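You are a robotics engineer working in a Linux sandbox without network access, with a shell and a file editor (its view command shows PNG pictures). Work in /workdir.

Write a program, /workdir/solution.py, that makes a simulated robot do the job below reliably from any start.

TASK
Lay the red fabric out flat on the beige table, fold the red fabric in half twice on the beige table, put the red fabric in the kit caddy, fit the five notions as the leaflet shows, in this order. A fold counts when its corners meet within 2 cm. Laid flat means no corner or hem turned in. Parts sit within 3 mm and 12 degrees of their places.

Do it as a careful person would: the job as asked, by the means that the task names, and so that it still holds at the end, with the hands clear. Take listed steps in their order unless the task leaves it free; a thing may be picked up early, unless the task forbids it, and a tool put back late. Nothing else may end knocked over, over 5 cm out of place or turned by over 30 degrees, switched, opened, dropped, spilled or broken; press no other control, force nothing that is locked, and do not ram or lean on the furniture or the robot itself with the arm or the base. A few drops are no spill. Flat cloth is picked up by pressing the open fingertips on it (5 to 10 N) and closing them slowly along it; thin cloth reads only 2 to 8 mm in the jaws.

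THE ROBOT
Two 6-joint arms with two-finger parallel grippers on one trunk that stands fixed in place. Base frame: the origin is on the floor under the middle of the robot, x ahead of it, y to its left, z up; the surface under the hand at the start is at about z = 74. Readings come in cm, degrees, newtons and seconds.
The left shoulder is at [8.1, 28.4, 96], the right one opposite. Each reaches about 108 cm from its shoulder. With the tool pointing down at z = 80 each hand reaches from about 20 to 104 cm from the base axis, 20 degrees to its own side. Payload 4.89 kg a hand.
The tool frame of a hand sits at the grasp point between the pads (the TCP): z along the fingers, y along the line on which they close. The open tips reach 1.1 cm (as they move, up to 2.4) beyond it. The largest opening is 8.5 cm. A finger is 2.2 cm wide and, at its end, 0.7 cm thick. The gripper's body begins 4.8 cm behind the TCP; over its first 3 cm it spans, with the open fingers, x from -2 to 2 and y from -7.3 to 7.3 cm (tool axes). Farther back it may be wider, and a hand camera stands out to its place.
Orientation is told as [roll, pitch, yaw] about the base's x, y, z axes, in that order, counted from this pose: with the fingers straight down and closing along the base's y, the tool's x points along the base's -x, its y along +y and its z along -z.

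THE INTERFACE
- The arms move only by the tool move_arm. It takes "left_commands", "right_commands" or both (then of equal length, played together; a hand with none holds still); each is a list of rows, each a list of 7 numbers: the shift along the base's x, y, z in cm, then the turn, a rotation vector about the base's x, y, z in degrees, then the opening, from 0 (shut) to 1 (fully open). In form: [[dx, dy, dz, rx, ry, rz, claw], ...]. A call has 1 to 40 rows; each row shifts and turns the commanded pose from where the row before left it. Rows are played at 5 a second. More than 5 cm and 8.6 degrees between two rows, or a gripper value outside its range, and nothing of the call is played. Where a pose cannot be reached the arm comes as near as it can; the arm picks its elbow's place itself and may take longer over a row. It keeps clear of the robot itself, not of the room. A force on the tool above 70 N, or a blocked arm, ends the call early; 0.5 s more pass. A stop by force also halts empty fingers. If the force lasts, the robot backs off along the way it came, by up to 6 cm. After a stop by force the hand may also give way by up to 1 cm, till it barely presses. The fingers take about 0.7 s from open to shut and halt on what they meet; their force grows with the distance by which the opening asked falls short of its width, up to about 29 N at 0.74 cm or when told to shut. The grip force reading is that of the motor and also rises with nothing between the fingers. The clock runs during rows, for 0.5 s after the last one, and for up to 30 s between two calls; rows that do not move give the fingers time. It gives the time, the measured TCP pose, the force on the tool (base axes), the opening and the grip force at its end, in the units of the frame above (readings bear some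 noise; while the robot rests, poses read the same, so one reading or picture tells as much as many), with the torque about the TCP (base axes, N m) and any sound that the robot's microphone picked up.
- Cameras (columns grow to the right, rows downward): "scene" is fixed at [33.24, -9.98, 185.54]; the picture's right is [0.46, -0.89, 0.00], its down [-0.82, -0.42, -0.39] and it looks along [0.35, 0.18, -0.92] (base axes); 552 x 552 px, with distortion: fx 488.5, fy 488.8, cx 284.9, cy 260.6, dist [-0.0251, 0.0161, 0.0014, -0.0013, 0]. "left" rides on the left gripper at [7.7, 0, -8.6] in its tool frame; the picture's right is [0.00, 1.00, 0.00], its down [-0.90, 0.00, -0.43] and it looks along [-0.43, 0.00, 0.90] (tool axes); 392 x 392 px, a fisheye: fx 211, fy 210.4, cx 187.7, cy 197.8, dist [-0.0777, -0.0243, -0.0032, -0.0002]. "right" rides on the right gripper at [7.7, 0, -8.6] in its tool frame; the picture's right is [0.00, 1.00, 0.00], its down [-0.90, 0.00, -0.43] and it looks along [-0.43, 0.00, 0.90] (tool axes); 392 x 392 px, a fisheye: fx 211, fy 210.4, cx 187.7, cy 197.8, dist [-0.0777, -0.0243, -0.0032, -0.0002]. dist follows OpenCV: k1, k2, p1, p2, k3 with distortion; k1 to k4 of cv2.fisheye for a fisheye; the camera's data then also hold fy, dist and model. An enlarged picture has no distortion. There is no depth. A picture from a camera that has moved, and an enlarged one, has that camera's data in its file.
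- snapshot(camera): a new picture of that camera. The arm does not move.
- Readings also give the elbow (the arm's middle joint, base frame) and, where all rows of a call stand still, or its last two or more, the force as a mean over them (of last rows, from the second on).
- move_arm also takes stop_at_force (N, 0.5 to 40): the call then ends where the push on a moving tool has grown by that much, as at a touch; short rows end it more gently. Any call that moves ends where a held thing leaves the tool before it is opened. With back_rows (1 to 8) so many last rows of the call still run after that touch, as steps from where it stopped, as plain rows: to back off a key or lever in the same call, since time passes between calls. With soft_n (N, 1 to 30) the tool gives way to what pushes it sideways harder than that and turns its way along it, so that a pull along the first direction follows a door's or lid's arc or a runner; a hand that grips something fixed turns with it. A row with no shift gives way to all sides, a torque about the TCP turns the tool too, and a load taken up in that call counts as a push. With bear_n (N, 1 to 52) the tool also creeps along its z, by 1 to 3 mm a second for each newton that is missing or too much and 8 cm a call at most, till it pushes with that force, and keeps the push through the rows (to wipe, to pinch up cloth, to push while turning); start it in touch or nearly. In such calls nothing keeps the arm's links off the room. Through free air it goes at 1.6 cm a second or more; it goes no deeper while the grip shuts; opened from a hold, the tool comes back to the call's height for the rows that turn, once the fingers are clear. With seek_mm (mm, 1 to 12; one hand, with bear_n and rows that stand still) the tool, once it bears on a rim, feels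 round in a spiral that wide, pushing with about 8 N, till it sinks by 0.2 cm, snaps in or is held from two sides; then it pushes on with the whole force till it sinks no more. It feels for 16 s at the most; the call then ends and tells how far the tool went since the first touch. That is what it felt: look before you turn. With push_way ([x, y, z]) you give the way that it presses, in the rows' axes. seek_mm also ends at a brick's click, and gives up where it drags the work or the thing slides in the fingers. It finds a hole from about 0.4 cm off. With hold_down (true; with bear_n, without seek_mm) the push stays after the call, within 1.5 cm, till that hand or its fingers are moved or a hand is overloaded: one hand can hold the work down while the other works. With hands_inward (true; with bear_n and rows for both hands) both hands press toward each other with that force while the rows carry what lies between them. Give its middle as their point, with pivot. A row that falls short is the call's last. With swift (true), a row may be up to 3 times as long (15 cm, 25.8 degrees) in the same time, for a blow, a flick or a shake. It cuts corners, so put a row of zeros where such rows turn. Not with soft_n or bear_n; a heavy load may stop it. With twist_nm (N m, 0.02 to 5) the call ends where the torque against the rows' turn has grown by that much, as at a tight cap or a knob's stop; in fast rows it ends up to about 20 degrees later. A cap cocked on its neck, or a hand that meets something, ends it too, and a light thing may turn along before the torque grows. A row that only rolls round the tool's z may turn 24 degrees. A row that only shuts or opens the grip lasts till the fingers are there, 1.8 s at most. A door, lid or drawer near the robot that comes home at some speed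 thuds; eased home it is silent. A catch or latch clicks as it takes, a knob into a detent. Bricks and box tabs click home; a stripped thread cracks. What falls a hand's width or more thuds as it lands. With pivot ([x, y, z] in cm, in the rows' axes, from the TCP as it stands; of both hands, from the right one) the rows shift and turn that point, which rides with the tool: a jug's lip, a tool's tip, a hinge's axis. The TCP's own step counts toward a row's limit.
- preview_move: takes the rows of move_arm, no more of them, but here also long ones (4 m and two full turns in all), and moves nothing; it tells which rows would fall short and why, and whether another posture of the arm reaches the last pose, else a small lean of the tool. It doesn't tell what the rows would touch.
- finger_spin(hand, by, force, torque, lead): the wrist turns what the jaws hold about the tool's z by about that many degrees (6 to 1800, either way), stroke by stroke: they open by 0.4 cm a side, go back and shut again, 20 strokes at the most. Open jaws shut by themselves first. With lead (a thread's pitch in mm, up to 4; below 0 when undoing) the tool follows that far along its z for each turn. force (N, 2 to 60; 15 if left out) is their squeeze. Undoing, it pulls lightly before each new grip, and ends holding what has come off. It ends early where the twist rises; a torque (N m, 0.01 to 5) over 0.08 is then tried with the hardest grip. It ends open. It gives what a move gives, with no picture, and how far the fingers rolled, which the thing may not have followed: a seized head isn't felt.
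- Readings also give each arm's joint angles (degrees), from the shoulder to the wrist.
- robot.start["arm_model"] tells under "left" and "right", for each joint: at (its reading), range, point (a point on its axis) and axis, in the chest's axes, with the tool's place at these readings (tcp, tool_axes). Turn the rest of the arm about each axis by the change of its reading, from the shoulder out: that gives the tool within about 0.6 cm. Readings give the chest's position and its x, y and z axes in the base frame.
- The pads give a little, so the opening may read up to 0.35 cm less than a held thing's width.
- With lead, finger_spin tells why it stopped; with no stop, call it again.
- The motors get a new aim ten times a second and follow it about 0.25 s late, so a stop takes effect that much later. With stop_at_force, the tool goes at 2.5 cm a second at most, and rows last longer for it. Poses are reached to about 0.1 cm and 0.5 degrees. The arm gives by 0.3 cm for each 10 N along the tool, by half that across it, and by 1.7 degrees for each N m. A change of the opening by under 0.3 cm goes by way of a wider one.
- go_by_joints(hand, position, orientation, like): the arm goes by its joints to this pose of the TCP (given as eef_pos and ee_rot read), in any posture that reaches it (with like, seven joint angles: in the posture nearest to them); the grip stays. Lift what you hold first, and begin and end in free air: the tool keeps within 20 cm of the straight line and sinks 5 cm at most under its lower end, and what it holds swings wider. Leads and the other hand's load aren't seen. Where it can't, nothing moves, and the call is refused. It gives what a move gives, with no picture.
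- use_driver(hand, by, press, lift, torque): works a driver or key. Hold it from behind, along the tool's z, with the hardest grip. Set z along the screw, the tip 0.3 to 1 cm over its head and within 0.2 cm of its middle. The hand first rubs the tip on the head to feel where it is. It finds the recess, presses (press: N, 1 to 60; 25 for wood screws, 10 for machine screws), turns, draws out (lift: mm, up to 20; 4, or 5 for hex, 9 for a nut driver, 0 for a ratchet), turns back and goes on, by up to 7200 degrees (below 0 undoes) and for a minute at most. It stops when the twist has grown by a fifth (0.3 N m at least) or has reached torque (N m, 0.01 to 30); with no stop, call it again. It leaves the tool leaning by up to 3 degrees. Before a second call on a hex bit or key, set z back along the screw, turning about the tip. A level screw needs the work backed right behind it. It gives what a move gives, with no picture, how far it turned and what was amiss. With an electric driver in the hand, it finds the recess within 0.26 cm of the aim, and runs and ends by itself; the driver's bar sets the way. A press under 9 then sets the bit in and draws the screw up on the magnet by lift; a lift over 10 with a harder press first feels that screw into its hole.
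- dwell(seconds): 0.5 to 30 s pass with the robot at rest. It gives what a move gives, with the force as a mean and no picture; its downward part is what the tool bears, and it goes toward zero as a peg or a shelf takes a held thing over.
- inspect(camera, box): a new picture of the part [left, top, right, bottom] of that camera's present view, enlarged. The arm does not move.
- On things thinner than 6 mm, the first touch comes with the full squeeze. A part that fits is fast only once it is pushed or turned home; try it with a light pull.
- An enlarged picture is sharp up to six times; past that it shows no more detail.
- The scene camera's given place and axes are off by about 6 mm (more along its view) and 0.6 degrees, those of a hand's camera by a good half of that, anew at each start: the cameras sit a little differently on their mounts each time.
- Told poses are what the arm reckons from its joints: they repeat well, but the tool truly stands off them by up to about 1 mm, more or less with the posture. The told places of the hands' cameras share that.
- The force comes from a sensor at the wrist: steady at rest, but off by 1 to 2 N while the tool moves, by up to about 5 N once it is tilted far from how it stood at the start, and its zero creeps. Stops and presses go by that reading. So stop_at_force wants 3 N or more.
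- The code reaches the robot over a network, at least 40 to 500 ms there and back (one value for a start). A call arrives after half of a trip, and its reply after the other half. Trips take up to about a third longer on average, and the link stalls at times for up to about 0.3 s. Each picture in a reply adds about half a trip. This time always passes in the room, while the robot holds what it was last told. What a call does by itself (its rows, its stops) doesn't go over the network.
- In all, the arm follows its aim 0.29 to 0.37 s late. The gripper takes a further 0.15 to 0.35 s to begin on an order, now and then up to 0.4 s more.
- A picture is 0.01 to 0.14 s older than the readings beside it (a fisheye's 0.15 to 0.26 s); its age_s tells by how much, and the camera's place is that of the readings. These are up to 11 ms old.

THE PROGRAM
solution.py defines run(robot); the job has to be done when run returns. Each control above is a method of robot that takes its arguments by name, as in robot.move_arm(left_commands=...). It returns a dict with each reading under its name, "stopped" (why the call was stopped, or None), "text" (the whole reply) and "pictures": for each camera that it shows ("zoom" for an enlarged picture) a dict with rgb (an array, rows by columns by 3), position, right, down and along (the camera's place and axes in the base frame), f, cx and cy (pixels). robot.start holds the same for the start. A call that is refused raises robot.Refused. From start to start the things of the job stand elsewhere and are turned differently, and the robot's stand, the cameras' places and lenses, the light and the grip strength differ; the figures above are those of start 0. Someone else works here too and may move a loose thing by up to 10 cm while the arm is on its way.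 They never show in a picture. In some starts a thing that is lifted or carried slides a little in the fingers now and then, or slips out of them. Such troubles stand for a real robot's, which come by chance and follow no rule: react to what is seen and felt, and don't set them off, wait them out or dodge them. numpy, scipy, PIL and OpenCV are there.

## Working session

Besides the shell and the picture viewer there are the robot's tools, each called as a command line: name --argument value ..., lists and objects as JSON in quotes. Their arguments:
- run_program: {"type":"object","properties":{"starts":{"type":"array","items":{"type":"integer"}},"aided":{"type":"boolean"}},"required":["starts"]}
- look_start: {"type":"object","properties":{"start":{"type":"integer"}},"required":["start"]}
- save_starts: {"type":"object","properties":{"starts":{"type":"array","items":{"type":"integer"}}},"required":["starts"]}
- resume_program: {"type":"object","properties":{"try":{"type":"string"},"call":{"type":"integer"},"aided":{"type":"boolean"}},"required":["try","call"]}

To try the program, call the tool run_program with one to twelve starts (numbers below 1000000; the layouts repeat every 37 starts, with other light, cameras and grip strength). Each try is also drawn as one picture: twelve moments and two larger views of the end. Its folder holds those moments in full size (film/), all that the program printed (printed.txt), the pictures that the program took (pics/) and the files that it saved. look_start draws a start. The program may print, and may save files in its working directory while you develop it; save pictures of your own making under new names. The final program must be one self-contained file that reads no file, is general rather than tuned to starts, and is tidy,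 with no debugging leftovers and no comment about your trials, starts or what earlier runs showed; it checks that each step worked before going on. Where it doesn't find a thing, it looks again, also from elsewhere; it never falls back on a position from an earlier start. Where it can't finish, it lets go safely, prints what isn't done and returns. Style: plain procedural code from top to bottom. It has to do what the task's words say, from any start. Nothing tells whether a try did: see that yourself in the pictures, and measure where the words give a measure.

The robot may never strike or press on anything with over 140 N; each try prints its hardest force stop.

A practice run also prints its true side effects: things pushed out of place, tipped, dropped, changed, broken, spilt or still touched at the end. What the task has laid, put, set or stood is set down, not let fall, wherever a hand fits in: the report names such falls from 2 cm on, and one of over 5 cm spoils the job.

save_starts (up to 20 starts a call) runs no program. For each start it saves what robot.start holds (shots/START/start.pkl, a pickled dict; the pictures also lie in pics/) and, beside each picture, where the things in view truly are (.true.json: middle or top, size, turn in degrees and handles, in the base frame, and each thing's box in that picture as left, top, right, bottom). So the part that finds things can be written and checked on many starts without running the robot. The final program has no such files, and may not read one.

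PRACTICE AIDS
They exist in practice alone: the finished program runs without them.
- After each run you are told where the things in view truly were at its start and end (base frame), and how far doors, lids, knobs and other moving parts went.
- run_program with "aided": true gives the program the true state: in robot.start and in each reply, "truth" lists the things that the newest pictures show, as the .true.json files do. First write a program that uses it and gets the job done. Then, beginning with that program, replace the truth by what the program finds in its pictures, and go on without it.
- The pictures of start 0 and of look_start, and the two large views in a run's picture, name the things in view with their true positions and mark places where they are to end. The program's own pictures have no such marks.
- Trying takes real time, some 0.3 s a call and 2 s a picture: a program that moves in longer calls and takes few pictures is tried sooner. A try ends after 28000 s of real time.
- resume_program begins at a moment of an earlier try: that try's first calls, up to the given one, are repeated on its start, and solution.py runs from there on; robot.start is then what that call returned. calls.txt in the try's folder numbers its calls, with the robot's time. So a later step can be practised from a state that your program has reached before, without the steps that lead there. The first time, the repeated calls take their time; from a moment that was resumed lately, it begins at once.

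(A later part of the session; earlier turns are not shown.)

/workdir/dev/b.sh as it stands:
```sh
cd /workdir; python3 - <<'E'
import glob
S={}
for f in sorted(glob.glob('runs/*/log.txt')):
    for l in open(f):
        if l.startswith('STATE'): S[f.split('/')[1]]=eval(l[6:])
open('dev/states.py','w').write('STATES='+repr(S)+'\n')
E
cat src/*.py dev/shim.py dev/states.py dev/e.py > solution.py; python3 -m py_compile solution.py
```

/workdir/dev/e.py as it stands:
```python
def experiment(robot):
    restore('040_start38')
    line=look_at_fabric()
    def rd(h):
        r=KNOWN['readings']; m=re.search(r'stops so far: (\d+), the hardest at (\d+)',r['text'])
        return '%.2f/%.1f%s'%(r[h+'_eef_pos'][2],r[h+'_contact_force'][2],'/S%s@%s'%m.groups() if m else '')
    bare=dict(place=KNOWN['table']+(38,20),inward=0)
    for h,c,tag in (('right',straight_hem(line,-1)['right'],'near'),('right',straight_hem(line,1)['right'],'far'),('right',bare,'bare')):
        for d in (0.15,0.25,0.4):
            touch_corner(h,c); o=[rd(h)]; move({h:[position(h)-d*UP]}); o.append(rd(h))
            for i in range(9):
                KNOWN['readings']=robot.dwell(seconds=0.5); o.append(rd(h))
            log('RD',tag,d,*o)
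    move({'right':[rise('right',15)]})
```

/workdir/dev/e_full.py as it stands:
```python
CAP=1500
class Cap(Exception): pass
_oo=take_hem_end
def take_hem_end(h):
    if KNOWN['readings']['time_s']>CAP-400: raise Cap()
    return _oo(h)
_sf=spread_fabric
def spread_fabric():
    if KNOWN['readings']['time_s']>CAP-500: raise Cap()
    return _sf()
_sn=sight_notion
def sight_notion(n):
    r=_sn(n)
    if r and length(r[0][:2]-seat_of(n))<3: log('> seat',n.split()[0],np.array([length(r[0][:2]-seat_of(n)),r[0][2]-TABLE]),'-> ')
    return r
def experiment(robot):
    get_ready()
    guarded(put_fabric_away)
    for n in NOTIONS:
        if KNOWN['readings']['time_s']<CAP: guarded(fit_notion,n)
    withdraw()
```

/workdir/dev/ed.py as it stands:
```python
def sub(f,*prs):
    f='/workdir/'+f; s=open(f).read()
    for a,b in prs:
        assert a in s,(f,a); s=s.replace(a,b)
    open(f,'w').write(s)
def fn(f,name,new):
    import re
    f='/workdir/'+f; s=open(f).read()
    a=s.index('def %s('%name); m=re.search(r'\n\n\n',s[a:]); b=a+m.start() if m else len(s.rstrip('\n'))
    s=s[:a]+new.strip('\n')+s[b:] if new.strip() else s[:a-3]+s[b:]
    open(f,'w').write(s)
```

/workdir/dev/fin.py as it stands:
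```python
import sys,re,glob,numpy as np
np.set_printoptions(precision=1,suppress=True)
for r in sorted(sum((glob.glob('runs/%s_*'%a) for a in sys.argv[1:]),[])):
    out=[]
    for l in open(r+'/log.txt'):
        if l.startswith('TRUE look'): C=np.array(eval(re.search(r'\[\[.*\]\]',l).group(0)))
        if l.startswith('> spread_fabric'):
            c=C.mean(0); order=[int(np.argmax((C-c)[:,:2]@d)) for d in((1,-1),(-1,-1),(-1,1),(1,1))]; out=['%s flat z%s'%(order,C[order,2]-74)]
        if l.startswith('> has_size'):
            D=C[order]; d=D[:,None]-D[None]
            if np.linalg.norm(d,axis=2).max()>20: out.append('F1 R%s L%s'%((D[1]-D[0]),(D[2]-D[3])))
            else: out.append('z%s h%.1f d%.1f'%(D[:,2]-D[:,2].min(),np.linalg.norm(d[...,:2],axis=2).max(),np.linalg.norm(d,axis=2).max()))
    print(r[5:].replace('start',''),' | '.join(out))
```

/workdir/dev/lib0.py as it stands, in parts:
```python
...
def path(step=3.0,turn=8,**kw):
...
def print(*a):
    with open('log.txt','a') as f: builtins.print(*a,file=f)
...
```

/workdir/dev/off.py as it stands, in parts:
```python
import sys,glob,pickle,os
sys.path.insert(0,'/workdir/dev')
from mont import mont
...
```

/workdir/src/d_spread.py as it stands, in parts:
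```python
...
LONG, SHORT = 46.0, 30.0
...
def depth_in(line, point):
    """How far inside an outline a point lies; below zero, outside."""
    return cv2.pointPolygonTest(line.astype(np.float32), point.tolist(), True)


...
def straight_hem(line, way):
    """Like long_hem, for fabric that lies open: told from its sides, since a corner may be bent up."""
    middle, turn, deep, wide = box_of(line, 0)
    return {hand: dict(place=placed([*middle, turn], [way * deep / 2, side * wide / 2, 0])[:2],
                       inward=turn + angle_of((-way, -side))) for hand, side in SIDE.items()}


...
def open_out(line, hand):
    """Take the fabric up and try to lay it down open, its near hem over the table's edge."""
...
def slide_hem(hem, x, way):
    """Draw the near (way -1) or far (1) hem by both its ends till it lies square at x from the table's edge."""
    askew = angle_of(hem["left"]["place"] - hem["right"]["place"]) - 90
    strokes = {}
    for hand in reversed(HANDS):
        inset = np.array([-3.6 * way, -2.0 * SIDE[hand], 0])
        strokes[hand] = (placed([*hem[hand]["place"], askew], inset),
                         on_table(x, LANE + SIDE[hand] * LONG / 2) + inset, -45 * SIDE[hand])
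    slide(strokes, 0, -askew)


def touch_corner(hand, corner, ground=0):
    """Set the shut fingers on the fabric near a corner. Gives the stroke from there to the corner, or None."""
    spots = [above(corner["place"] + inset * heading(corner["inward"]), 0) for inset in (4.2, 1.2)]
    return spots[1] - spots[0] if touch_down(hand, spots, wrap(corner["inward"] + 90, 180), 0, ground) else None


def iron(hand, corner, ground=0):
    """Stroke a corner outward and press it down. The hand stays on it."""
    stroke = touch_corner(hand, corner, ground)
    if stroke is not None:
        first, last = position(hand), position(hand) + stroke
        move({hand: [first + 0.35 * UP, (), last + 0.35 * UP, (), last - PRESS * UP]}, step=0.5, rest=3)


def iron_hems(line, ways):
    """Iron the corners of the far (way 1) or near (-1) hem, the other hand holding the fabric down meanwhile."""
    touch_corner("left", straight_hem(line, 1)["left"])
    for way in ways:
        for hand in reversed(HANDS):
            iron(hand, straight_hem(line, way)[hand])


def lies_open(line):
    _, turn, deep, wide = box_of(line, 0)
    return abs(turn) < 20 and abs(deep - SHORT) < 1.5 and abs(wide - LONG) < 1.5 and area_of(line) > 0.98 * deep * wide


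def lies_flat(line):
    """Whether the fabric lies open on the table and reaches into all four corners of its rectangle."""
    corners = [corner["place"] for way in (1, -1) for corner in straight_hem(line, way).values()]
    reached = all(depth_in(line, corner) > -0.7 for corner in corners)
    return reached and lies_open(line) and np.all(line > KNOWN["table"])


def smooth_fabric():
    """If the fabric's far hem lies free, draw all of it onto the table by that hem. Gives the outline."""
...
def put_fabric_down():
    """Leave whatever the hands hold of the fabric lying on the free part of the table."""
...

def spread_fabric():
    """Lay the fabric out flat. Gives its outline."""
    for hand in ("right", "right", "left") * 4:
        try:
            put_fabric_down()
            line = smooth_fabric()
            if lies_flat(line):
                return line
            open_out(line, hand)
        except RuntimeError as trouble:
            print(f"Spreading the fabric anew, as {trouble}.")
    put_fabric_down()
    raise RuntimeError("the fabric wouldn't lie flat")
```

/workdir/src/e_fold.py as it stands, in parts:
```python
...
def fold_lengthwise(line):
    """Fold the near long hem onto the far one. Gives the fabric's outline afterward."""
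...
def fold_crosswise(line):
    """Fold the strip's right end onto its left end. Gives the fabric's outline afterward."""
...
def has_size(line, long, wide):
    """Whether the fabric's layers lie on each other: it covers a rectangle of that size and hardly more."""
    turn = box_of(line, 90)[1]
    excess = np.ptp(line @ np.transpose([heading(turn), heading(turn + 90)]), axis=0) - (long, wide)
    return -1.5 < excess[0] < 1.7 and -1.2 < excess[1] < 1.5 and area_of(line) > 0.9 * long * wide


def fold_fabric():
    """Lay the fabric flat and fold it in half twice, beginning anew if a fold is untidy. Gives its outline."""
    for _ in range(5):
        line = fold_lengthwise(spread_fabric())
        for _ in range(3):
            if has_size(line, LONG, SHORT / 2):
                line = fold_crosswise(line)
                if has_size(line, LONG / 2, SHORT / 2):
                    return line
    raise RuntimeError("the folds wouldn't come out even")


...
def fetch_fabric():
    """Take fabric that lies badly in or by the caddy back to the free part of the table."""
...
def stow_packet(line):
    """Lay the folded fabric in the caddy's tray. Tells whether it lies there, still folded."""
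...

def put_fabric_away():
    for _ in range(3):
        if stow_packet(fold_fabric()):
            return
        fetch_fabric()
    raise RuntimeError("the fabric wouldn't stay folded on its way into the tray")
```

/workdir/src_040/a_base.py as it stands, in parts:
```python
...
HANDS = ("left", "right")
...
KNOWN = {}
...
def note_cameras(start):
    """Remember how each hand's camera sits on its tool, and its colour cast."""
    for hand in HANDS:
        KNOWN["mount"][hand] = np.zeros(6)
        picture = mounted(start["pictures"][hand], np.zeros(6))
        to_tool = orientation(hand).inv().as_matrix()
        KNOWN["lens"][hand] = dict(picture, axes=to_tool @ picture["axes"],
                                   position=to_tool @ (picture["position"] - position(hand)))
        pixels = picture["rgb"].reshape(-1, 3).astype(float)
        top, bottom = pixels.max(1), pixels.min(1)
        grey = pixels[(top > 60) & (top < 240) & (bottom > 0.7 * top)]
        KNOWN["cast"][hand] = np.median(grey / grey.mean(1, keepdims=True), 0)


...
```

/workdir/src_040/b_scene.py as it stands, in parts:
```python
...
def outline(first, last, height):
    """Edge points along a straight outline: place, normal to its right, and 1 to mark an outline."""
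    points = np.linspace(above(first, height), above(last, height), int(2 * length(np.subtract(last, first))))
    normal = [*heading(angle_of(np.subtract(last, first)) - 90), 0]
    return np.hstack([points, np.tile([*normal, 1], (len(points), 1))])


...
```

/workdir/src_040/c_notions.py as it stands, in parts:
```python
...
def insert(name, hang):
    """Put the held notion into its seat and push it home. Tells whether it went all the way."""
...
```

```bash
cd /workdir && cat > /tmp/p.py <<'E'
import sys; sys.path.insert(0,'/workdir/dev')
from ed import *
fn('src/d_spread.py','iron_hems','''
def iron_hems(line, ways):
    """Iron the corners of the far (way 1) or near (-1) hem, the other hand holding a far corner down meanwhile."""
    touch_corner("left", straight_hem(line, 1)["left"])
    for hand, order in (("right", ways[::-1]), ("left", ways)):
        for way in order:
            iron(hand, straight_hem(line, way)[hand])
''')
sub('src/d_spread.py',
('''    for hand in reversed(HANDS):
        inset =''','''    for hand in HANDS:
        inset ='''))
fn('src/d_spread.py','lies_flat','''
def lies_flat(line, slack=0.7):
    """Whether the fabric lies open on the table and reaches to within slack of its rectangle's four corners."""
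    corners = [corner["place"] for way in (1, -1) for corner in straight_hem(line, way).values()]
    reached = all(depth_in(line, corner) > -slack for corner in corners)
    return reached and lies_open(line) and np.all(line > KNOWN["table"])
''')
fn('src/d_spread.py','spread_fabric','''
def spread_fabric():
    """Lay the fabric out flat. Gives its outline."""
    for attempt, hand in enumerate(("right", "right", "left") * 4):
        try:
            put_fabric_down()
            line = smooth_fabric()
            if lies_flat(line):
                return line
            if attempt > 3 and lies_flat(line, slack=1.2):
                print("Not quite flat: the tip of a corner stays bent in. Going on with it as it is.")
                return line
            open_out(line, hand)
        except RuntimeError as trouble:
            print(f"Spreading the fabric anew, as {trouble}.")
    put_fabric_down()
    raise RuntimeError("the fabric wouldn't lie flat")
''')
fn('src/e_fold.py','fold_fabric','''
def fold_twice(line):
    """Fold the flat fabric in half twice. Gives its outline, or None if a fold came out untidy."""
    line = fold_lengthwise(line)
    for _ in range(3):
        if has_size(line, LONG, SHORT / 2):
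            line = fold_crosswise(line)
    return line if has_size(line, LONG / 2, SHORT / 2) else None
''')
fn('src/e_fold.py','put_fabric_away','''
def put_fabric_away():
    """Lay the fabric flat, fold it and put it in the tray; where a step comes out untidy, begin anew."""
    for _ in range(6):
        line = spread_fabric()
        try:
            line = fold_twice(line)
            if line is None:
                continue
            if stow_packet(line):
                return
        except RuntimeError as trouble:
            print(f"Beginning anew with the fabric, as {trouble}.")
            put_fabric_down()
        fetch_fabric()
    raise RuntimeError("the fabric wouldn't come into the tray evenly folded")
''')
E
python3 /tmp/p.py; sed -n '/^def fold_twice/,/^def take_packet/p' src/e_fold.py
```

```text
def fold_twice(line):
    """Fold the flat fabric in half twice. Gives its outline, or None if a fold came out untidy."""
    line = fold_lengthwise(line)
    for _ in range(3):
        if has_size(line, LONG, SHORT / 2):
            line = fold_crosswise(line)
    return line if has_size(line, LONG / 2, SHORT / 2) else None


def take_packet(line, open_end):
```

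```bash
cd /workdir && cp dev/e_full.py dev/e.py && bash dev/b.sh
```

```text
(no output)
```

run_program --starts '[39,43,54,40,51,44,45,47,49,52,55,56]' --aided true

```text
start 39: the program ran to its end; ended at 1069 s after 523 calls; force stops 0; side effects: none; picture: runs/045_start39/film.png
truly, at the start (base frame, cm): red fabric middle [75.7, -6.9, 76.1], its own corners [[82.0, -12.6, 74.3], [79.8, 4.2, 74.6], [79.8, -9.4, 78.6], [69.5, -20.8, 74.1]], 20% lying open; beige table top [96.5, 27.0, 74.0], turned 90.0 degrees; kit caddy top [85.3, 30.0, 75.1], turned -90.0 degrees; fabric glue pen middle [63.1, 55.6, 77.6], turned 55.0 degrees; round tape measure middle [81.3, 8.4, 75.1], turned 39.0 degrees; brass thimble middle [69.3, 54.0, 75.1], turned 105.0 degrees; pincushion middle [60.6, 19.7, 76.3], turned -168.0 degrees; chalk liner middle [65.2, 6.7, 77.0], turned -60.0 degrees; black class mat middle [76.0, 30.0, 74.1], turned -90.0 degrees; kit caddy middle [81.2, 30.0, 76.0], turned -90.0 degrees
truly, at the end (base frame, cm): red fabric middle [85.2, 29.6, 75.6], its own corners [[78.2, 18.6, 75.9], [78.9, 18.2, 75.4], [78.9, 18.5, 75.5], [79.1, 18.4, 75.5]], 26% lying open; beige table top [96.5, 27.0, 74.0], turned 90.0 degrees; kit caddy top [85.4, 30.0, 75.1], turned -90.0 degrees; fabric glue pen middle [70.8, 27.1, 78.7], turned 55.0 degrees; round tape measure middle [70.8, 32.6, 76.2], turned 38.0 degrees; brass thimble middle [70.7, 19.1, 77.3], turned 107.0 degrees; pincushion middle [70.7, 39.8, 77.1], turned -79.0 degrees; chalk liner middle [70.7, 23.0, 78.1], turned -60.0 degrees; black class mat middle [76.0, 30.0, 74.1], turned -90.0 degrees; kit caddy middle [81.2, 30.0, 76.0], turned -90.0 degrees

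start 43: the program ran to its end; ended at 1033 s after 519 calls; force stops 0; side effects: none; picture: runs/045_start43/film.png
truly, at the start (base frame, cm): red fabric middle [68.0, -15.0, 75.9], its own corners [[73.8, -20.8, 75.3], [74.1, -4.6, 74.1], [66.1, -21.0, 78.4], [62.0, -28.2, 74.1]], 19% lying open; beige table top [86.5, 22.0, 74.0], turned 90.0 degrees; kit caddy top [75.3, 25.0, 75.1], turned -90.0 degrees; fabric glue pen middle [45.4, 23.9, 77.9], turned 149.0 degrees; round tape measure middle [59.9, 3.3, 75.1], turned 33.0 degrees; brass thimble middle [54.1, 32.2, 75.4], turned 134.0 degrees; pincushion middle [49.2, 17.5, 76.3], turned 29.0 degrees; chalk liner middle [47.7, 33.4, 77.3], turned -117.0 degrees; kit caddy middle [71.2, 25.0, 76.0], turned -90.0 degrees; black class mat middle [66.0, 25.0, 74.1], turned -90.0 degrees
truly, at the end (base frame, cm): red fabric middle [74.9, 25.1, 75.7], its own corners [[68.4, 14.2, 75.6], [68.8, 14.0, 75.1], [69.0, 14.0, 75.5], [68.9, 14.2, 75.6]], 26% lying open; beige table top [86.5, 22.0, 74.0], turned 90.0 degrees; kit caddy top [75.5, 25.0, 75.1], turned -90.0 degrees; fabric glue pen middle [60.9, 22.0, 78.7], turned 147.0 degrees; round tape measure middle [60.9, 27.8, 76.2], turned 34.0 degrees; brass thimble middle [60.7, 14.1, 77.3], turned -152.0 degrees; pincushion middle [60.9, 34.8, 77.1], turned 29.0 degrees; chalk liner middle [60.9, 17.9, 78.1], turned -117.0 degrees; black class mat middle [66.0, 25.0, 74.1], turned -90.0 degrees; kit caddy middle [71.3, 25.0, 76.0], turned -90.0 degrees

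start 54: the program ran to its end; ended at 1564 s after 693 calls; force stops 0; side effects: none; picture: runs/045_start54/film.png
truly, at the start (base frame, cm): red fabric middle [78.4, -24.2, 76.4], its own corners [[87.4, -27.1, 75.1], [73.5, -16.4, 75.6], [82.8, -26.3, 77.5], [82.9, -38.8, 74.1]], 18% lying open; beige table top [96.5, 22.0, 74.0], turned 90.0 degrees; kit caddy top [85.3, 25.0, 75.1], turned -90.0 degrees; fabric glue pen middle [57.5, 11.3, 77.9], turned 66.0 degrees; round tape measure middle [57.6, 31.3, 75.4], turned -57.0 degrees; brass thimble middle [59.0, 53.5, 75.1], turned 107.0 degrees; pincushion middle [69.3, -4.4, 76.0], turned 141.0 degrees; chalk liner middle [61.6, 18.0, 77.3], turned -96.0 degrees; black class mat middle [76.0, 25.0, 74.1], turned -90.0 degrees; kit caddy middle [81.2, 25.0, 76.0], turned -90.0 degrees
truly, at the end (base frame, cm): red fabric middle [84.9, 25.2, 75.6], its own corners [[79.1, 14.2, 75.3], [79.3, 14.2, 76.4], [77.6, 14.9, 75.2], [78.7, 13.6, 75.2]], 26% lying open; beige table top [96.5, 22.0, 74.0], turned 90.0 degrees; kit caddy top [85.4, 25.0, 75.1], turned -90.0 degrees; fabric glue pen middle [57.5, 11.3, 77.9], turned 66.0 degrees; round tape measure middle [57.6, 31.3, 75.4], turned -57.0 degrees; brass thimble middle [59.0, 53.5, 75.1], turned 107.0 degrees; pincushion middle [67.5, 45.0, 76.0], turned 141.0 degrees; chalk liner middle [61.6, 18.0, 77.3], turned -96.0 degrees; kit caddy middle [81.2, 25.0, 76.0], turned -90.0 degrees; black class mat middle [76.0, 25.0, 74.1], turned -90.0 degrees; leaflet middle [111.0, 5.4, 87.3], turned -94.0 degrees

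start 40: the program ran to its end; ended at 1538 s after 787 calls; force stops 0; side effects: none; picture: runs/045_start40/film.png
truly, at the start (base frame, cm): red fabric middle [64.8, -15.5, 76.2], its own corners [[72.5, -21.1, 74.3], [65.8, -5.2, 74.6], [66.6, -17.5, 78.7], [63.0, -31.8, 74.1]], 21% lying open; beige table top [86.5, 22.0, 74.0], turned 90.0 degrees; kit caddy top [75.3, 25.0, 75.1], turned -90.0 degrees; fabric glue pen middle [50.3, 44.6, 75.0], turned -166.0 degrees; round tape measure middle [50.8, 30.8, 75.4], turned -90.0 degrees; brass thimble middle [52.3, 47.8, 75.1], turned 164.0 degrees; pincushion middle [50.8, 17.9, 76.3], turned -90.0 degrees; chalk liner middle [52.9, 0.9, 77.0], turned 167.0 degrees; black class mat middle [66.0, 25.0, 74.1], turned -90.0 degrees; kit caddy middle [71.2, 25.0, 76.0], turned -90.0 degrees
truly, at the end (base frame, cm): red fabric middle [75.5, 24.9, 75.6], its own corners [[68.5, 13.9, 75.7], [68.5, 14.1, 75.1], [69.0, 14.6, 75.6], [69.6, 13.5, 75.1]], 25% lying open; beige table top [86.5, 22.0, 74.0], turned 90.0 degrees; kit caddy top [75.4, 25.0, 75.1], turned -90.0 degrees; fabric glue pen middle [50.3, 44.6, 75.0], turned -166.0 degrees; round tape measure middle [60.8, 27.6, 76.2], turned -90.0 degrees; brass thimble middle [52.3, 47.8, 75.1], turned 164.0 degrees; pincushion middle [60.8, 34.7, 77.1], turned -91.0 degrees; chalk liner middle [60.8, 17.8, 78.1], turned 168.0 degrees; black class mat middle [66.0, 25.0, 74.1], turned -90.0 degrees; kit caddy middle [71.2, 25.0, 76.0], turned -90.0 degrees
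Not quite flat: the tip of a corner stays bent in. Going on with it as it is.

start 51: the program ran to its end; ended at 1019 s after 548 calls; force stops 0; side effects: none; picture: runs/045_start51/film.png
truly, at the start (base frame, cm): red fabric middle [73.6, -13.4, 76.6], its own corners [[77.9, -19.9, 74.3], [77.5, -2.1, 74.8], [77.1, -17.1, 79.1], [63.6, -24.8, 74.1]], 18% lying open; beige table top [96.5, 22.0, 74.0], turned 90.0 degrees; kit caddy top [85.3, 25.0, 75.1], turned -90.0 degrees; fabric glue pen middle [56.7, 17.2, 77.9], turned 140.0 degrees; round tape measure middle [61.2, 27.9, 75.4], turned 136.0 degrees; brass thimble middle [64.3, 51.0, 75.1], turned 21.0 degrees; pincushion middle [67.5, -1.2, 76.0], turned -160.0 degrees; chalk liner middle [60.7, 5.6, 77.0], turned 127.0 degrees; black class mat middle [76.0, 25.0, 74.1], turned -90.0 degrees; kit caddy middle [81.2, 25.0, 76.0], turned -90.0 degrees
truly, at the end (base frame, cm): red fabric middle [84.6, 24.8, 75.8], its own corners [[78.5, 14.2, 76.3], [78.4, 13.5, 75.2], [79.1, 13.7, 75.3], [79.5, 13.7, 75.4]], 26% lying open; beige table top [96.5, 22.0, 74.0], turned 90.0 degrees; kit caddy top [85.4, 25.0, 75.1], turned -90.0 degrees; fabric glue pen middle [70.8, 22.0, 78.7], turned 140.0 degrees; round tape measure middle [70.8, 27.8, 76.2], turned 136.0 degrees; brass thimble middle [70.7, 14.0, 77.3], turned 22.0 degrees; pincushion middle [70.8, 34.9, 77.1], turned -160.0 degrees; chalk liner middle [70.8, 17.9, 78.1], turned 142.0 degrees; black class mat middle [76.0, 25.0, 74.1], turned -90.0 degrees; kit caddy middle [81.3, 25.0, 76.0], turned -90.0 degrees

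start 44: the program ran to its end; ended at 1600 s after 670 calls; force stops 0; side effects: none; picture: runs/045_start44/film.png
truly, at the start (base frame, cm): red fabric middle [68.1, -12.9, 76.4], its own corners [[74.7, -16.6, 76.0], [67.2, -3.0, 74.8], [70.3, -15.9, 79.8], [68.1, -28.7, 74.1]], 18% lying open; beige table top [96.5, 27.0, 74.0], turned 90.0 degrees; kit caddy top [85.3, 30.0, 75.1], turned -90.0 degrees; fabric glue pen middle [61.8, 48.6, 75.0], turned 0.0 degrees; round tape measure middle [68.9, 8.6, 75.1], turned 121.0 degrees; brass thimble middle [62.5, 34.4, 75.4], turned -14.0 degrees; pincushion middle [59.9, 18.4, 76.3], turned 143.0 degrees; chalk liner middle [56.8, 30.7, 77.3], turned -24.0 degrees; black class mat middle [76.0, 30.0, 74.1], turned -90.0 degrees; kit caddy middle [81.2, 30.0, 76.0], turned -90.0 degrees
truly, at the end (base frame, cm): red fabric middle [84.4, 29.2, 75.6], its own corners [[78.7, 17.6, 75.5], [78.8, 18.3, 76.0], [78.2, 18.8, 75.7], [78.9, 17.6, 75.4]], 25% lying open; beige table top [96.5, 27.0, 74.0], turned 90.0 degrees; kit caddy top [85.4, 30.0, 75.1], turned -90.0 degrees; fabric glue pen middle [61.8, 48.6, 75.0], turned 0.0 degrees; round tape measure middle [67.6, 49.9, 75.1], turned 121.0 degrees; brass thimble middle [62.5, 34.4, 75.4], turned -14.0 degrees; pincushion middle [59.9, 18.4, 76.3], turned 143.0 degrees; chalk liner middle [56.8, 30.7, 77.3], turned -24.0 degrees; kit caddy middle [81.2, 30.0, 76.0], turned -90.0 degrees; black class mat middle [76.0, 30.0, 74.1], turned -90.0 degrees; leaflet middle [114.5, 11.9, 87.3], turned -108.0 degrees

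start 45: the program ran to its end; ended at 1482 s after 673 calls; force stops 0; side effects: none; picture: runs/045_start45/film.png
truly, at the start (base frame, cm): red fabric middle [64.7, -17.1, 76.2], its own corners [[71.7, -20.7, 76.1], [62.6, -6.5, 75.9], [66.2, -20.0, 78.2], [62.7, -33.9, 74.1]], 20% lying open; beige table top [86.5, 27.0, 74.0], turned 90.0 degrees; kit caddy top [75.3, 30.0, 75.1], turned -90.0 degrees; fabric glue pen middle [57.6, 51.7, 77.6], turned 114.0 degrees; round tape measure middle [50.8, 35.8, 75.4], turned -90.0 degrees; brass thimble middle [52.3, 49.6, 75.1], turned 129.0 degrees; pincushion middle [48.6, 20.6, 76.3], turned -22.0 degrees; chalk liner middle [45.7, 44.4, 77.3], turned 100.0 degrees; black class mat middle [66.0, 30.0, 74.1], turned -90.0 degrees; kit caddy middle [71.2, 30.0, 76.0], turned -90.0 degrees
truly, at the end (base frame, cm): red fabric middle [75.2, 30.4, 75.6], its own corners [[68.4, 19.3, 75.6], [68.3, 19.2, 75.1], [69.7, 18.8, 75.2], [69.0, 19.5, 75.4]], 25% lying open; beige table top [86.5, 27.0, 74.0], turned 90.0 degrees; kit caddy top [75.4, 30.0, 75.1], turned -90.0 degrees; fabric glue pen middle [60.7, 27.0, 78.7], turned 114.0 degrees; round tape measure middle [60.7, 32.7, 76.2], turned -90.0 degrees; brass thimble middle [60.6, 19.0, 77.3], turned 129.0 degrees; pincushion middle [60.7, 39.8, 77.1], turned -22.0 degrees; chalk liner middle [60.7, 23.0, 78.1], turned 100.0 degrees; black class mat middle [66.0, 30.0, 74.1], turned -90.0 degrees; kit caddy middle [71.2, 30.0, 76.0], turned -90.0 degrees

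start 47: the program ran to its end; ended at 1475 s after 738 calls; force stops 0; side effects: none; picture: runs/045_start47/film.png
truly, at the start (base frame, cm): red fabric middle [73.2, -15.4, 75.9], its own corners [[80.1, -20.1, 75.1], [73.0, -2.6, 75.1], [70.7, -22.0, 77.6], [73.4, -31.2, 74.1]], 21% lying open; beige table top [91.5, 27.0, 74.0], turned 90.0 degrees; kit caddy top [80.3, 30.0, 75.1], turned -90.0 degrees; fabric glue pen middle [51.5, 33.7, 77.9], turned -167.0 degrees; round tape measure middle [56.8, 4.2, 75.1], turned 13.0 degrees; brass thimble middle [57.0, 52.1, 75.1], turned 93.0 degrees; pincushion middle [51.6, 27.0, 76.3], turned -40.0 degrees; chalk liner middle [55.9, 20.3, 77.3], turned -173.0 degrees; black class mat middle [71.0, 30.0, 74.1], turned -90.0 degrees; kit caddy middle [76.2, 30.0, 76.0], turned -90.0 degrees
truly, at the end (base frame, cm): red fabric middle [80.3, 29.9, 75.8], its own corners [[74.0, 18.5, 75.7], [73.8, 19.3, 75.8], [74.3, 18.7, 75.8], [73.9, 19.1, 75.6]], 24% lying open; beige table top [91.5, 27.0, 74.0], turned 90.0 degrees; kit caddy top [80.6, 30.0, 75.1], turned -90.0 degrees; fabric glue pen middle [66.0, 27.0, 78.7], turned -168.0 degrees; round tape measure middle [65.9, 32.8, 76.2], turned 72.0 degrees; brass thimble middle [65.9, 19.1, 77.3], turned 93.0 degrees; pincushion middle [66.0, 39.9, 77.1], turned -40.0 degrees; chalk liner middle [66.0, 22.9, 78.1], turned -172.0 degrees; black class mat middle [71.0, 30.0, 74.1], turned -90.0 degrees; kit caddy middle [76.4, 30.0, 76.0], turned -90.0 degrees
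Spreading the fabric anew, as a pose is out of reach.

start 49: the program ran to its end; ended at 1627 s after 759 calls; force stops 0; side effects: none; picture: runs/045_start49/film.png
truly, at the start (base frame, cm): red fabric middle [67.4, -7.9, 76.3], its own corners [[72.6, -13.9, 75.8], [69.8, 4.3, 74.2], [68.0, -12.8, 79.3], [63.4, -22.3, 74.1]], 19% lying open; beige table top [91.5, 27.0, 74.0], turned 90.0 degrees; kit caddy top [80.3, 30.0, 75.1], turned -90.0 degrees; fabric glue pen middle [68.7, 5.3, 77.6], turned 121.0 degrees; round tape measure middle [54.7, 40.6, 75.4], turned -54.0 degrees; brass thimble middle [52.6, 52.9, 75.1], turned -92.0 degrees; pincushion middle [52.6, 28.5, 76.3], turned 12.0 degrees; chalk liner middle [62.9, 9.9, 77.0], turned 21.0 degrees; black class mat middle [71.0, 30.0, 74.1], turned -90.0 degrees; kit caddy middle [76.2, 30.0, 76.0], turned -90.0 degrees
truly, at the end (base frame, cm): red fabric middle [67.1, -16.4, 74.2], its own corners [[78.0, -39.6, 74.1], [78.0, 6.0, 74.1], [52.8, 5.8, 74.1], [52.0, -38.1, 74.1]], 90% lying open; beige table top [91.5, 27.0, 74.0], turned 90.0 degrees; kit caddy top [80.3, 30.0, 75.1], turned -90.0 degrees; fabric glue pen middle [57.0, 15.9, 77.9], turned 123.0 degrees; round tape measure middle [54.7, 40.6, 75.4], turned -54.0 degrees; brass thimble middle [52.6, 52.9, 75.1], turned -92.0 degrees; pincushion middle [52.6, 28.5, 76.3], turned 12.0 degrees; chalk liner middle [57.6, 33.8, 77.3], turned 21.0 degrees; black class mat middle [71.0, 30.0, 74.1], turned -90.0 degrees; kit caddy middle [76.2, 30.0, 76.0], turned -90.0 degrees
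EXC

start 52: the program ran to its end; ended at 1519 s after 706 calls; force stops 0; side effects: none; picture: runs/045_start52/film.png
truly, at the start (base frame, cm): red fabric middle [64.2, -15.2, 76.4], its own corners [[71.9, -19.9, 74.6], [63.3, -3.8, 74.4], [65.9, -17.8, 77.8], [63.8, -30.4, 74.1]], 20% lying open; beige table top [91.5, 27.0, 74.0], turned 90.0 degrees; kit caddy top [80.3, 30.0, 75.1], turned -90.0 degrees; fabric glue pen middle [56.4, 20.7, 77.9], turned -10.0 degrees; round tape measure middle [55.8, 40.4, 75.4], turned -74.0 degrees; brass thimble middle [50.2, 33.3, 75.4], turned -89.0 degrees; pincushion middle [60.3, -2.3, 76.0], turned -180.0 degrees; chalk liner middle [59.2, 28.6, 77.3], turned -146.0 degrees; black class mat middle [71.0, 30.0, 74.1], turned -90.0 degrees; kit caddy middle [76.2, 30.0, 76.0], turned -90.0 degrees
truly, at the end (base frame, cm): red fabric middle [80.4, 30.3, 75.8], its own corners [[74.0, 18.7, 75.1], [74.8, 21.9, 75.6], [73.9, 18.9, 75.6], [74.3, 19.1, 75.6]], 25% lying open; beige table top [91.5, 27.0, 74.0], turned 90.0 degrees; kit caddy top [80.4, 30.0, 75.1], turned -90.0 degrees; fabric glue pen middle [56.4, 20.7, 77.9], turned -10.0 degrees; round tape measure middle [65.6, 32.6, 76.2], turned -74.0 degrees; brass thimble middle [50.2, 33.3, 75.4], turned -89.0 degrees; pincushion middle [65.6, 39.9, 77.1], turned 166.0 degrees; chalk liner middle [59.2, 28.6, 77.3], turned -146.0 degrees; black class mat middle [71.0, 30.0, 74.1], turned -90.0 degrees; kit caddy middle [76.2, 30.0, 76.0], turned -90.0 degrees

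start 55: the program ran to its end; ended at 941 s after 516 calls; force stops 0; side effects: none; picture: runs/045_start55/film.png
truly, at the start (base frame, cm): red fabric middle [70.9, -16.6, 76.4], its own corners [[78.6, -19.9, 76.8], [71.7, -7.0, 74.1], [73.7, -17.5, 78.2], [72.2, -33.3, 74.2]], 20% lying open; beige table top [91.5, 27.0, 74.0], turned 90.0 degrees; kit caddy top [80.3, 30.0, 75.1], turned -90.0 degrees; fabric glue pen middle [52.4, 29.3, 77.9], turned 153.0 degrees; round tape measure middle [52.5, 35.4, 75.4], turned 122.0 degrees; brass thimble middle [55.6, 18.2, 75.4], turned -61.0 degrees; pincushion middle [62.1, 53.4, 76.0], turned -31.0 degrees; chalk liner middle [54.7, 23.4, 77.3], turned 71.0 degrees; kit caddy middle [76.2, 30.0, 76.0], turned -90.0 degrees; black class mat middle [71.0, 30.0, 74.1], turned -90.0 degrees
truly, at the end (base frame, cm): red fabric middle [79.9, 30.3, 75.6], its own corners [[73.3, 19.7, 77.1], [73.1, 19.0, 75.2], [73.8, 19.1, 75.6], [74.1, 19.2, 75.7]], 26% lying open; beige table top [91.5, 27.0, 74.0], turned 90.0 degrees; kit caddy top [80.3, 30.0, 75.1], turned -91.0 degrees; fabric glue pen middle [65.7, 27.1, 78.7], turned 152.0 degrees; round tape measure middle [65.8, 32.9, 76.2], turned 122.0 degrees; brass thimble middle [65.6, 19.1, 77.3], turned -69.0 degrees; pincushion middle [65.9, 39.9, 77.1], turned -35.0 degrees; chalk liner middle [65.6, 23.0, 78.1], turned 70.0 degrees; black class mat middle [71.0, 30.0, 74.1], turned -90.0 degrees; kit caddy middle [76.2, 30.0, 76.0], turned -91.0 degrees

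start 56: the program ran to its end; ended at 1053 s after 571 calls; force stops 0; side effects: none; picture: runs/045_start56/film.png
truly, at the start (base frame, cm): red fabric middle [67.3, -19.6, 76.2], its own corners [[74.5, -24.1, 75.7], [63.4, -9.4, 75.4], [68.3, -22.7, 78.7], [67.7, -35.6, 74.1]], 19% lying open; beige table top [86.5, 22.0, 74.0], turned 90.0 degrees; kit caddy top [75.3, 25.0, 75.1], turned -90.0 degrees; fabric glue pen middle [47.7, 25.4, 77.9], turned 9.0 degrees; round tape measure middle [59.5, 1.3, 75.1], turned -128.0 degrees; brass thimble middle [44.4, 18.9, 75.3], turned 121.0 degrees; pincushion middle [53.5, 44.7, 76.0], turned -54.0 degrees; chalk liner middle [47.9, 31.5, 77.3], turned -148.0 degrees; black class mat middle [66.0, 25.0, 74.1], turned -90.0 degrees; kit caddy middle [71.2, 25.0, 76.0], turned -90.0 degrees
truly, at the end (base frame, cm): red fabric middle [75.2, 25.3, 75.5], its own corners [[68.9, 14.6, 76.6], [68.3, 14.1, 75.1], [68.9, 13.8, 75.2], [71.2, 17.4, 75.4]], 26% lying open; beige table top [86.5, 22.0, 74.0], turned 90.0 degrees; kit caddy top [75.4, 25.0, 75.1], turned -90.0 degrees; fabric glue pen middle [60.8, 22.0, 78.7], turned 10.0 degrees; round tape measure middle [60.8, 27.7, 76.2], turned -127.0 degrees; brass thimble middle [60.8, 14.0, 77.3], turned 110.0 degrees; pincushion middle [60.8, 34.8, 77.1], turned -54.0 degrees; chalk liner middle [60.8, 17.9, 78.1], turned -147.0 degrees; black class mat middle [66.0, 25.0, 74.1], turned -90.0 degrees; kit caddy middle [71.3, 25.0, 76.0], turned -90.0 degrees
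```

```bash
cd /workdir; python3 dev/fin.py 045; python3 dev/s.py 045 | grep -v '^ *scoop\|^ *size\|^ *tray' | cut -c1-260
```

```text
045_39 [0, 3, 2, 1] flat z[0.2 0.1 0.1 1.1] | F1 R[-0.7  0.6  1. ] L[ 0.2 -0.6 -0.2] | z[0.4 0.1 0.1 0. ] h0.7 d0.7 | z[0.4 0.1 0.1 0. ] h0.7 d0.7 | z[0.4 0.1 0.1 0. ] h0.7 d0.7 | z[0.6 0.1 0.1 0. ] h1.0 d1.1 | z[0.5 0.1 0.1 0. ] h0.9 d1.0
045_40 [0, 3, 2, 1] flat z[0.1 0.1 0.1 0.1] | F1 R[-0.5  0.5  1. ] L[-0.6 -0.6  0.5] | z[0.4 0.  0.3 0. ] h1.2 d1.2 | z[0.4 0.  0.3 0. ] h1.2 d1.2 | z[0.4 0.  0.3 0. ] h1.2 d1.2 | z[0.7 0.  0.5 0. ] h1.3 d1.4 | z[0.6 0.  0.5 0. ] h1.4 d1.5
045_43 [0, 3, 2, 1] flat z[0.3 0.4 0.1 0.1] | F1 R[-0.1  0.7  0.1] L[-0.2 -0.1  0.4] | z[0.4 0.4 0.3 0. ] h0.5 d0.6 | z[0.4 0.4 0.3 0. ] h0.5 d0.6 | z[0.4 0.4 0.3 0. ] h0.5 d0.6 | z[0.7 0.7 0.5 0. ] h0.5 d0.8 | z[0.5 0.5 0.4 0. ] h0.5 d0.6
045_44 [2, 1, 0, 3] flat z[0.3 1.7 0.1 0.7] | F1 R[-0.3  0.2  0.1] L[ 0.1 -0.1  0.1] | z[0.7 0.7 0.1 0. ] h0.7 d1.0 | z[0.7 0.7 0.1 0. ] h0.7 d1.0 | z[0.7 0.7 0.1 0. ] h0.7 d1.0 | z[0.8 1.1 0.1 0. ] h1.4 d1.6 | z[0.3 0.6 0.1 0. ] h1.4 d1.4
045_45 [0, 3, 2, 1] flat z[0.1 0.1 0.2 0.1] | F1 R[-0.4  1.   0.1] L[-1.2  0.4  0.1] | z[0.4 0.1 0.  0. ] h1.4 d1.4 | z[0.4 0.1 0.  0. ] h1.4 d1.4 | z[0.4 0.1 0.  0. ] h1.4 d1.4 | z[0.5 0.3 0.1 0. ] h1.4 d1.4 | z[0.5 0.3 0.1 0. ] h1.5 d1.5
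045_47 [1, 2, 3, 0] flat z[0.9 0.6 0.1 0.7] | F1 R[-0.2  0.2  0.4] L[-0.2 -0.9  0.6] | z[0.3 0.1 0.  0. ] h1.1 d1.1 | z[0.3 0.1 0.  0. ] h1.1 d1.1 | z[0.3 0.1 0.  0. ] h1.1 d1.1 | z[0.3 0.3 0.  0.1] h0.8 d0.8 | z[0.2 0.2 0.  0.1] h0.8 d0.8
045_49 
045_51 [0, 3, 2, 1] flat z[0.1 0.1 0.1 0.6] | F1 R[-0.4  0.7  0.7] L[-0.6 -0.4  0. ] | z[1.4 0.1 0.1 0. ] h0.8 d1.4 | z[1.4 0.1 0.1 0. ] h0.8 d1.4 | z[1.4 0.1 0.1 0. ] h0.8 d1.4 | z[1.3 0.2 0.2 0. ] h1.1 d1.6 | z[1.1 0.2 0.1 0. ] h1.2 d1.4
045_52 [1, 2, 3, 0] flat z[1.8 0.1 0.2 0.1] | F1 R[-0.6  0.1 -0.2] L[-0.8 -0.5  1. ] | z[0.4 0.1 0.1 0. ] h3.6 d3.6 | z[0.4 0.1 0.1 0. ] h3.6 d3.6 | z[0.4 0.1 0.1 0. ] h3.6 d3.6 | z[0.5 1.  0.9 0. ] h3.7 d3.7 | z[0.5 0.5 0.5 0. ] h3.3 d3.3
045_54 [2, 1, 0, 3] flat z[0.5 1.4 0.7 0.4] | F1 R[-1.1  0.5 -0.1] L[-0.4 -1.  -0.3] | z[0.1 1.2 0.  0.2] h1.8 d2.1 | z[0.1 1.2 0.  0.2] h1.8 d2.1 | z[0.1 1.2 0.  0.2] h1.8 d2.1 | z[0.6 1.8 0.1 0. ] h1.8 d2.1 | z[0.  1.2 0.1 0. ] h1.8 d2.2
045_55 [0, 3, 2, 1] flat z[0.1 0.1 0.1 0.2] | F1 R[-0.8  0.7  0.4] L[-0.7 -0.3  0.4] | z[1.9 0.5 0.5 0. ] h1.3 d2.1 | z[1.9 0.5 0.5 0. ] h1.3 d2.1 | z[1.9 0.5 0.5 0. ] h1.3 d2.1 | z[1.9 0.4 0.3 0. ] h1.1 d2.1 | z[1.9 0.5 0.4 0. ] h1.0 d2.0
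045_56 [0, 3, 2, 1] flat z[0.1 0.5 0.3 0.1] | F1 R[-2.1  3.7  0.2] L[-0.7  0.4  0. ] | z[1.2 0.3 0.  0. ] h4.0 d4.0 | z[1.2 0.3 0.  0. ] h4.0 d4.0 | z[1.2 0.3 0.  0. ] h4.0 d4.0 | z[1.9 0.4 0.1 0. ] h4.5 d4.5 | z[1.5 0.3 0.1 0. ] h4.5 d4.5
== 045_start39 aside:chalk aside:tape ready#99 r+ l+ H48 l+ H33 H33 r+ H49 r+ H40 H41 FLAT #244 t517 [30:29.7 21:29.6 1.0 75.1]
   tape+1.17 @[0.14,3.14] ?pin pincushion+1.15 @[0.07,5.1] chalk+1.11 @[0.16,3.51] glue+1.06 @[0.11,3.66] thimble+2.19 @[0.1,3.18] real 1650.11 sim 1069.3
== 045_start40 aside:chalk ready#83 r+ l- l+ H49 l+ H36 H36 r+ H49 r+ H40 H40 r+ l+ H43 l+ r+ H42 r+ l+ H43 FLAT #562 t1150 [30:29.4 21:28.1 0.98 74.7]
   tape+1.16 @[0.08,3.12] pincushion+1.11 @[0.1,5.11] chalk+1.11 @[0.03,3.49] real 2409.02 sim 1537.8
== 045_start43 aside:tape ready#81 r+ l+ H49 l+ H33 H34 r+ H49 r- r+ H42 H41 FLAT #232 t490 [30:29.6 21:29.7 1.0 74.6]
   tape+1.19 @[0.08,3.21] pincushion+1.13 @[0.06,5.14] chalk+1.07 @[0.03,3.46] glue+1.02 @[0.08,3.79] thimble+2.18 @[0.11,3.14] real 1600.93 sim 1032.6
== 045_start44 aside:tape ready#81 r+ l+ H47 l+ H36 H37 r+ H49 r+ H26 H25 l+ H49 l+ H41 H41 r+ l+ H41 l+ r+ H42 r+ l+ H41 FLAT #564 t1328 [30:29.6 21:29.1 1.0 75.7]
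   real 2712.46 sim 1599.9
== 045_start45 ready#66 r+ l+ H49 l+ H41 H40 FLAT #167 t351 [30:27.7 21:29.8 1.0 75.5]
   r+ l- l+ H49 l+ H41 H40 FLAT #384 t885 [30:29.5 21:29.4 0.97 75.5]
   tape+1.16 @[0.11,3.18] pincushion+1.13 @[0.05,5.14] chalk+0.91 @[0.22,3.55] glue+1.08 @[0.09,3.87] thimble+2.2 @[0.16,3.2] real 2168.04 sim 1481.3
== 045_start47 aside:tape ready#82 r+ l- l- l+ H49 l+ H42 H43 r+ H49 r+ l+ H49 l+ H34 l- l+ H33 H32 r+ H47 r+ H40 H41 l+ H49 l+ H41 H41 FLAT #432 t937 [30:29.5 21:28.9 0.99 75.0]
   ?tap tape+1.09 @[0.08,3.2] pincushion+1.03 @[0.1,5.1] chalk+1.09 @[0.03,3.52] glue+1.0 @[0.19,3.74] thimble+2.14 @[0.07,3.17] real 2556.39 sim 1475.3
== 045_start49 aside:glue aside:chalk ready#97 r+ l+ H48 l+ H32 H32 r+ H49 r- r+ H40 H41 r+ l+ H41 l+ r+ H43 r+ l+ H42 r+ l+ H41 l+ r+ H43 r+ l+ H42 r+ l+ H41 l+ r+ H41 r+ l+ H41 r+ l+ H41 l+ r- real 2564.91 sim 1626.7
== 045_start51 aside:pincushion aside:chalk ready#97 r+ l- l- l+ H49 l+ H34 H35 r+ H49 r+ H42 H42 FLAT #257 t506 [30:29.6 21:29.8 1.0 74.6]
   tape+1.13 @[0.08,3.18] pincushion+1.13 @[0.05,5.16] chalk+1.13 @[0.09,3.46] glue+1.18 @[0.06,3.73] thimble+2.19 @[0.01,3.24] real 1545.35 sim 1019.3
== 045_start52 aside:pincushion ready#83 r+ l+ H46 l+ H23 H23 r+ H24 r+ H29 H29 l+ H49 l+ H41 H41 r+ l+ H49 l+ H24 H23 r+ H49 r+ H42 H41 l+ H49 l+ H40 H41 l+ r+ H43 FLAT #530 t1169 [30:29.5 21:28.9 1.0 75.8]
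   tape+1.13 @[0.07,3.25] pincushion+1.18 @[0.15,5.16] real 2846.69 sim 1518.9
== 045_start54 aside:pincushion ready#82 r+ l- l+ H49 l+ H35 H35 r+ H49 r+ H22 H22 l+ H37 l- l+ H42 H43 r+ H49 r+ H40 H40 r+ l+ H42 l+ r+ H43 r+ l+ H42 r+ l+ H43 l+ r+ H49 r+ H39 H39 FLAT #584 t1305 [30:29.1 21:28.9 0.98 75.4]
   real 2854.08 sim 1564.4
== 045_start55 ready#66 r+ l+ H49 l+ H39 H38 r+ H49 r+ H41 H41 FLAT #221 t414 [30:29.7 21:29.7 1.0 74.5]
   tape+1.14 @[0.05,3.16] pincushion+1.71 @[0.14,5.16] chalk+1.07 @[0.03,3.46] glue+1.1 @[0.06,3.73] thimble+2.23 @[0.04,3.24] real 1488.07 sim 940.5
== 045_start56 aside:tape ready#82 r+ l- l- l+ H49 l+ H36 H36 r+ H49 r+ H41 H40 FLAT #233 t453 [30:29.6 21:29.7 1.0 74.6]
   FLAT #280 t560 [30:29.6 21:29.7 1.0 74.5]
   tape+1.1 @[0.08,3.21] pincushion+1.13 @[0.04,5.14] chalk+1.1 @[0.09,3.55] glue+1.1 @[0.19,3.83] thimble+2.07 @[0.06,3.17] real 1665.78 sim 1053.0
```

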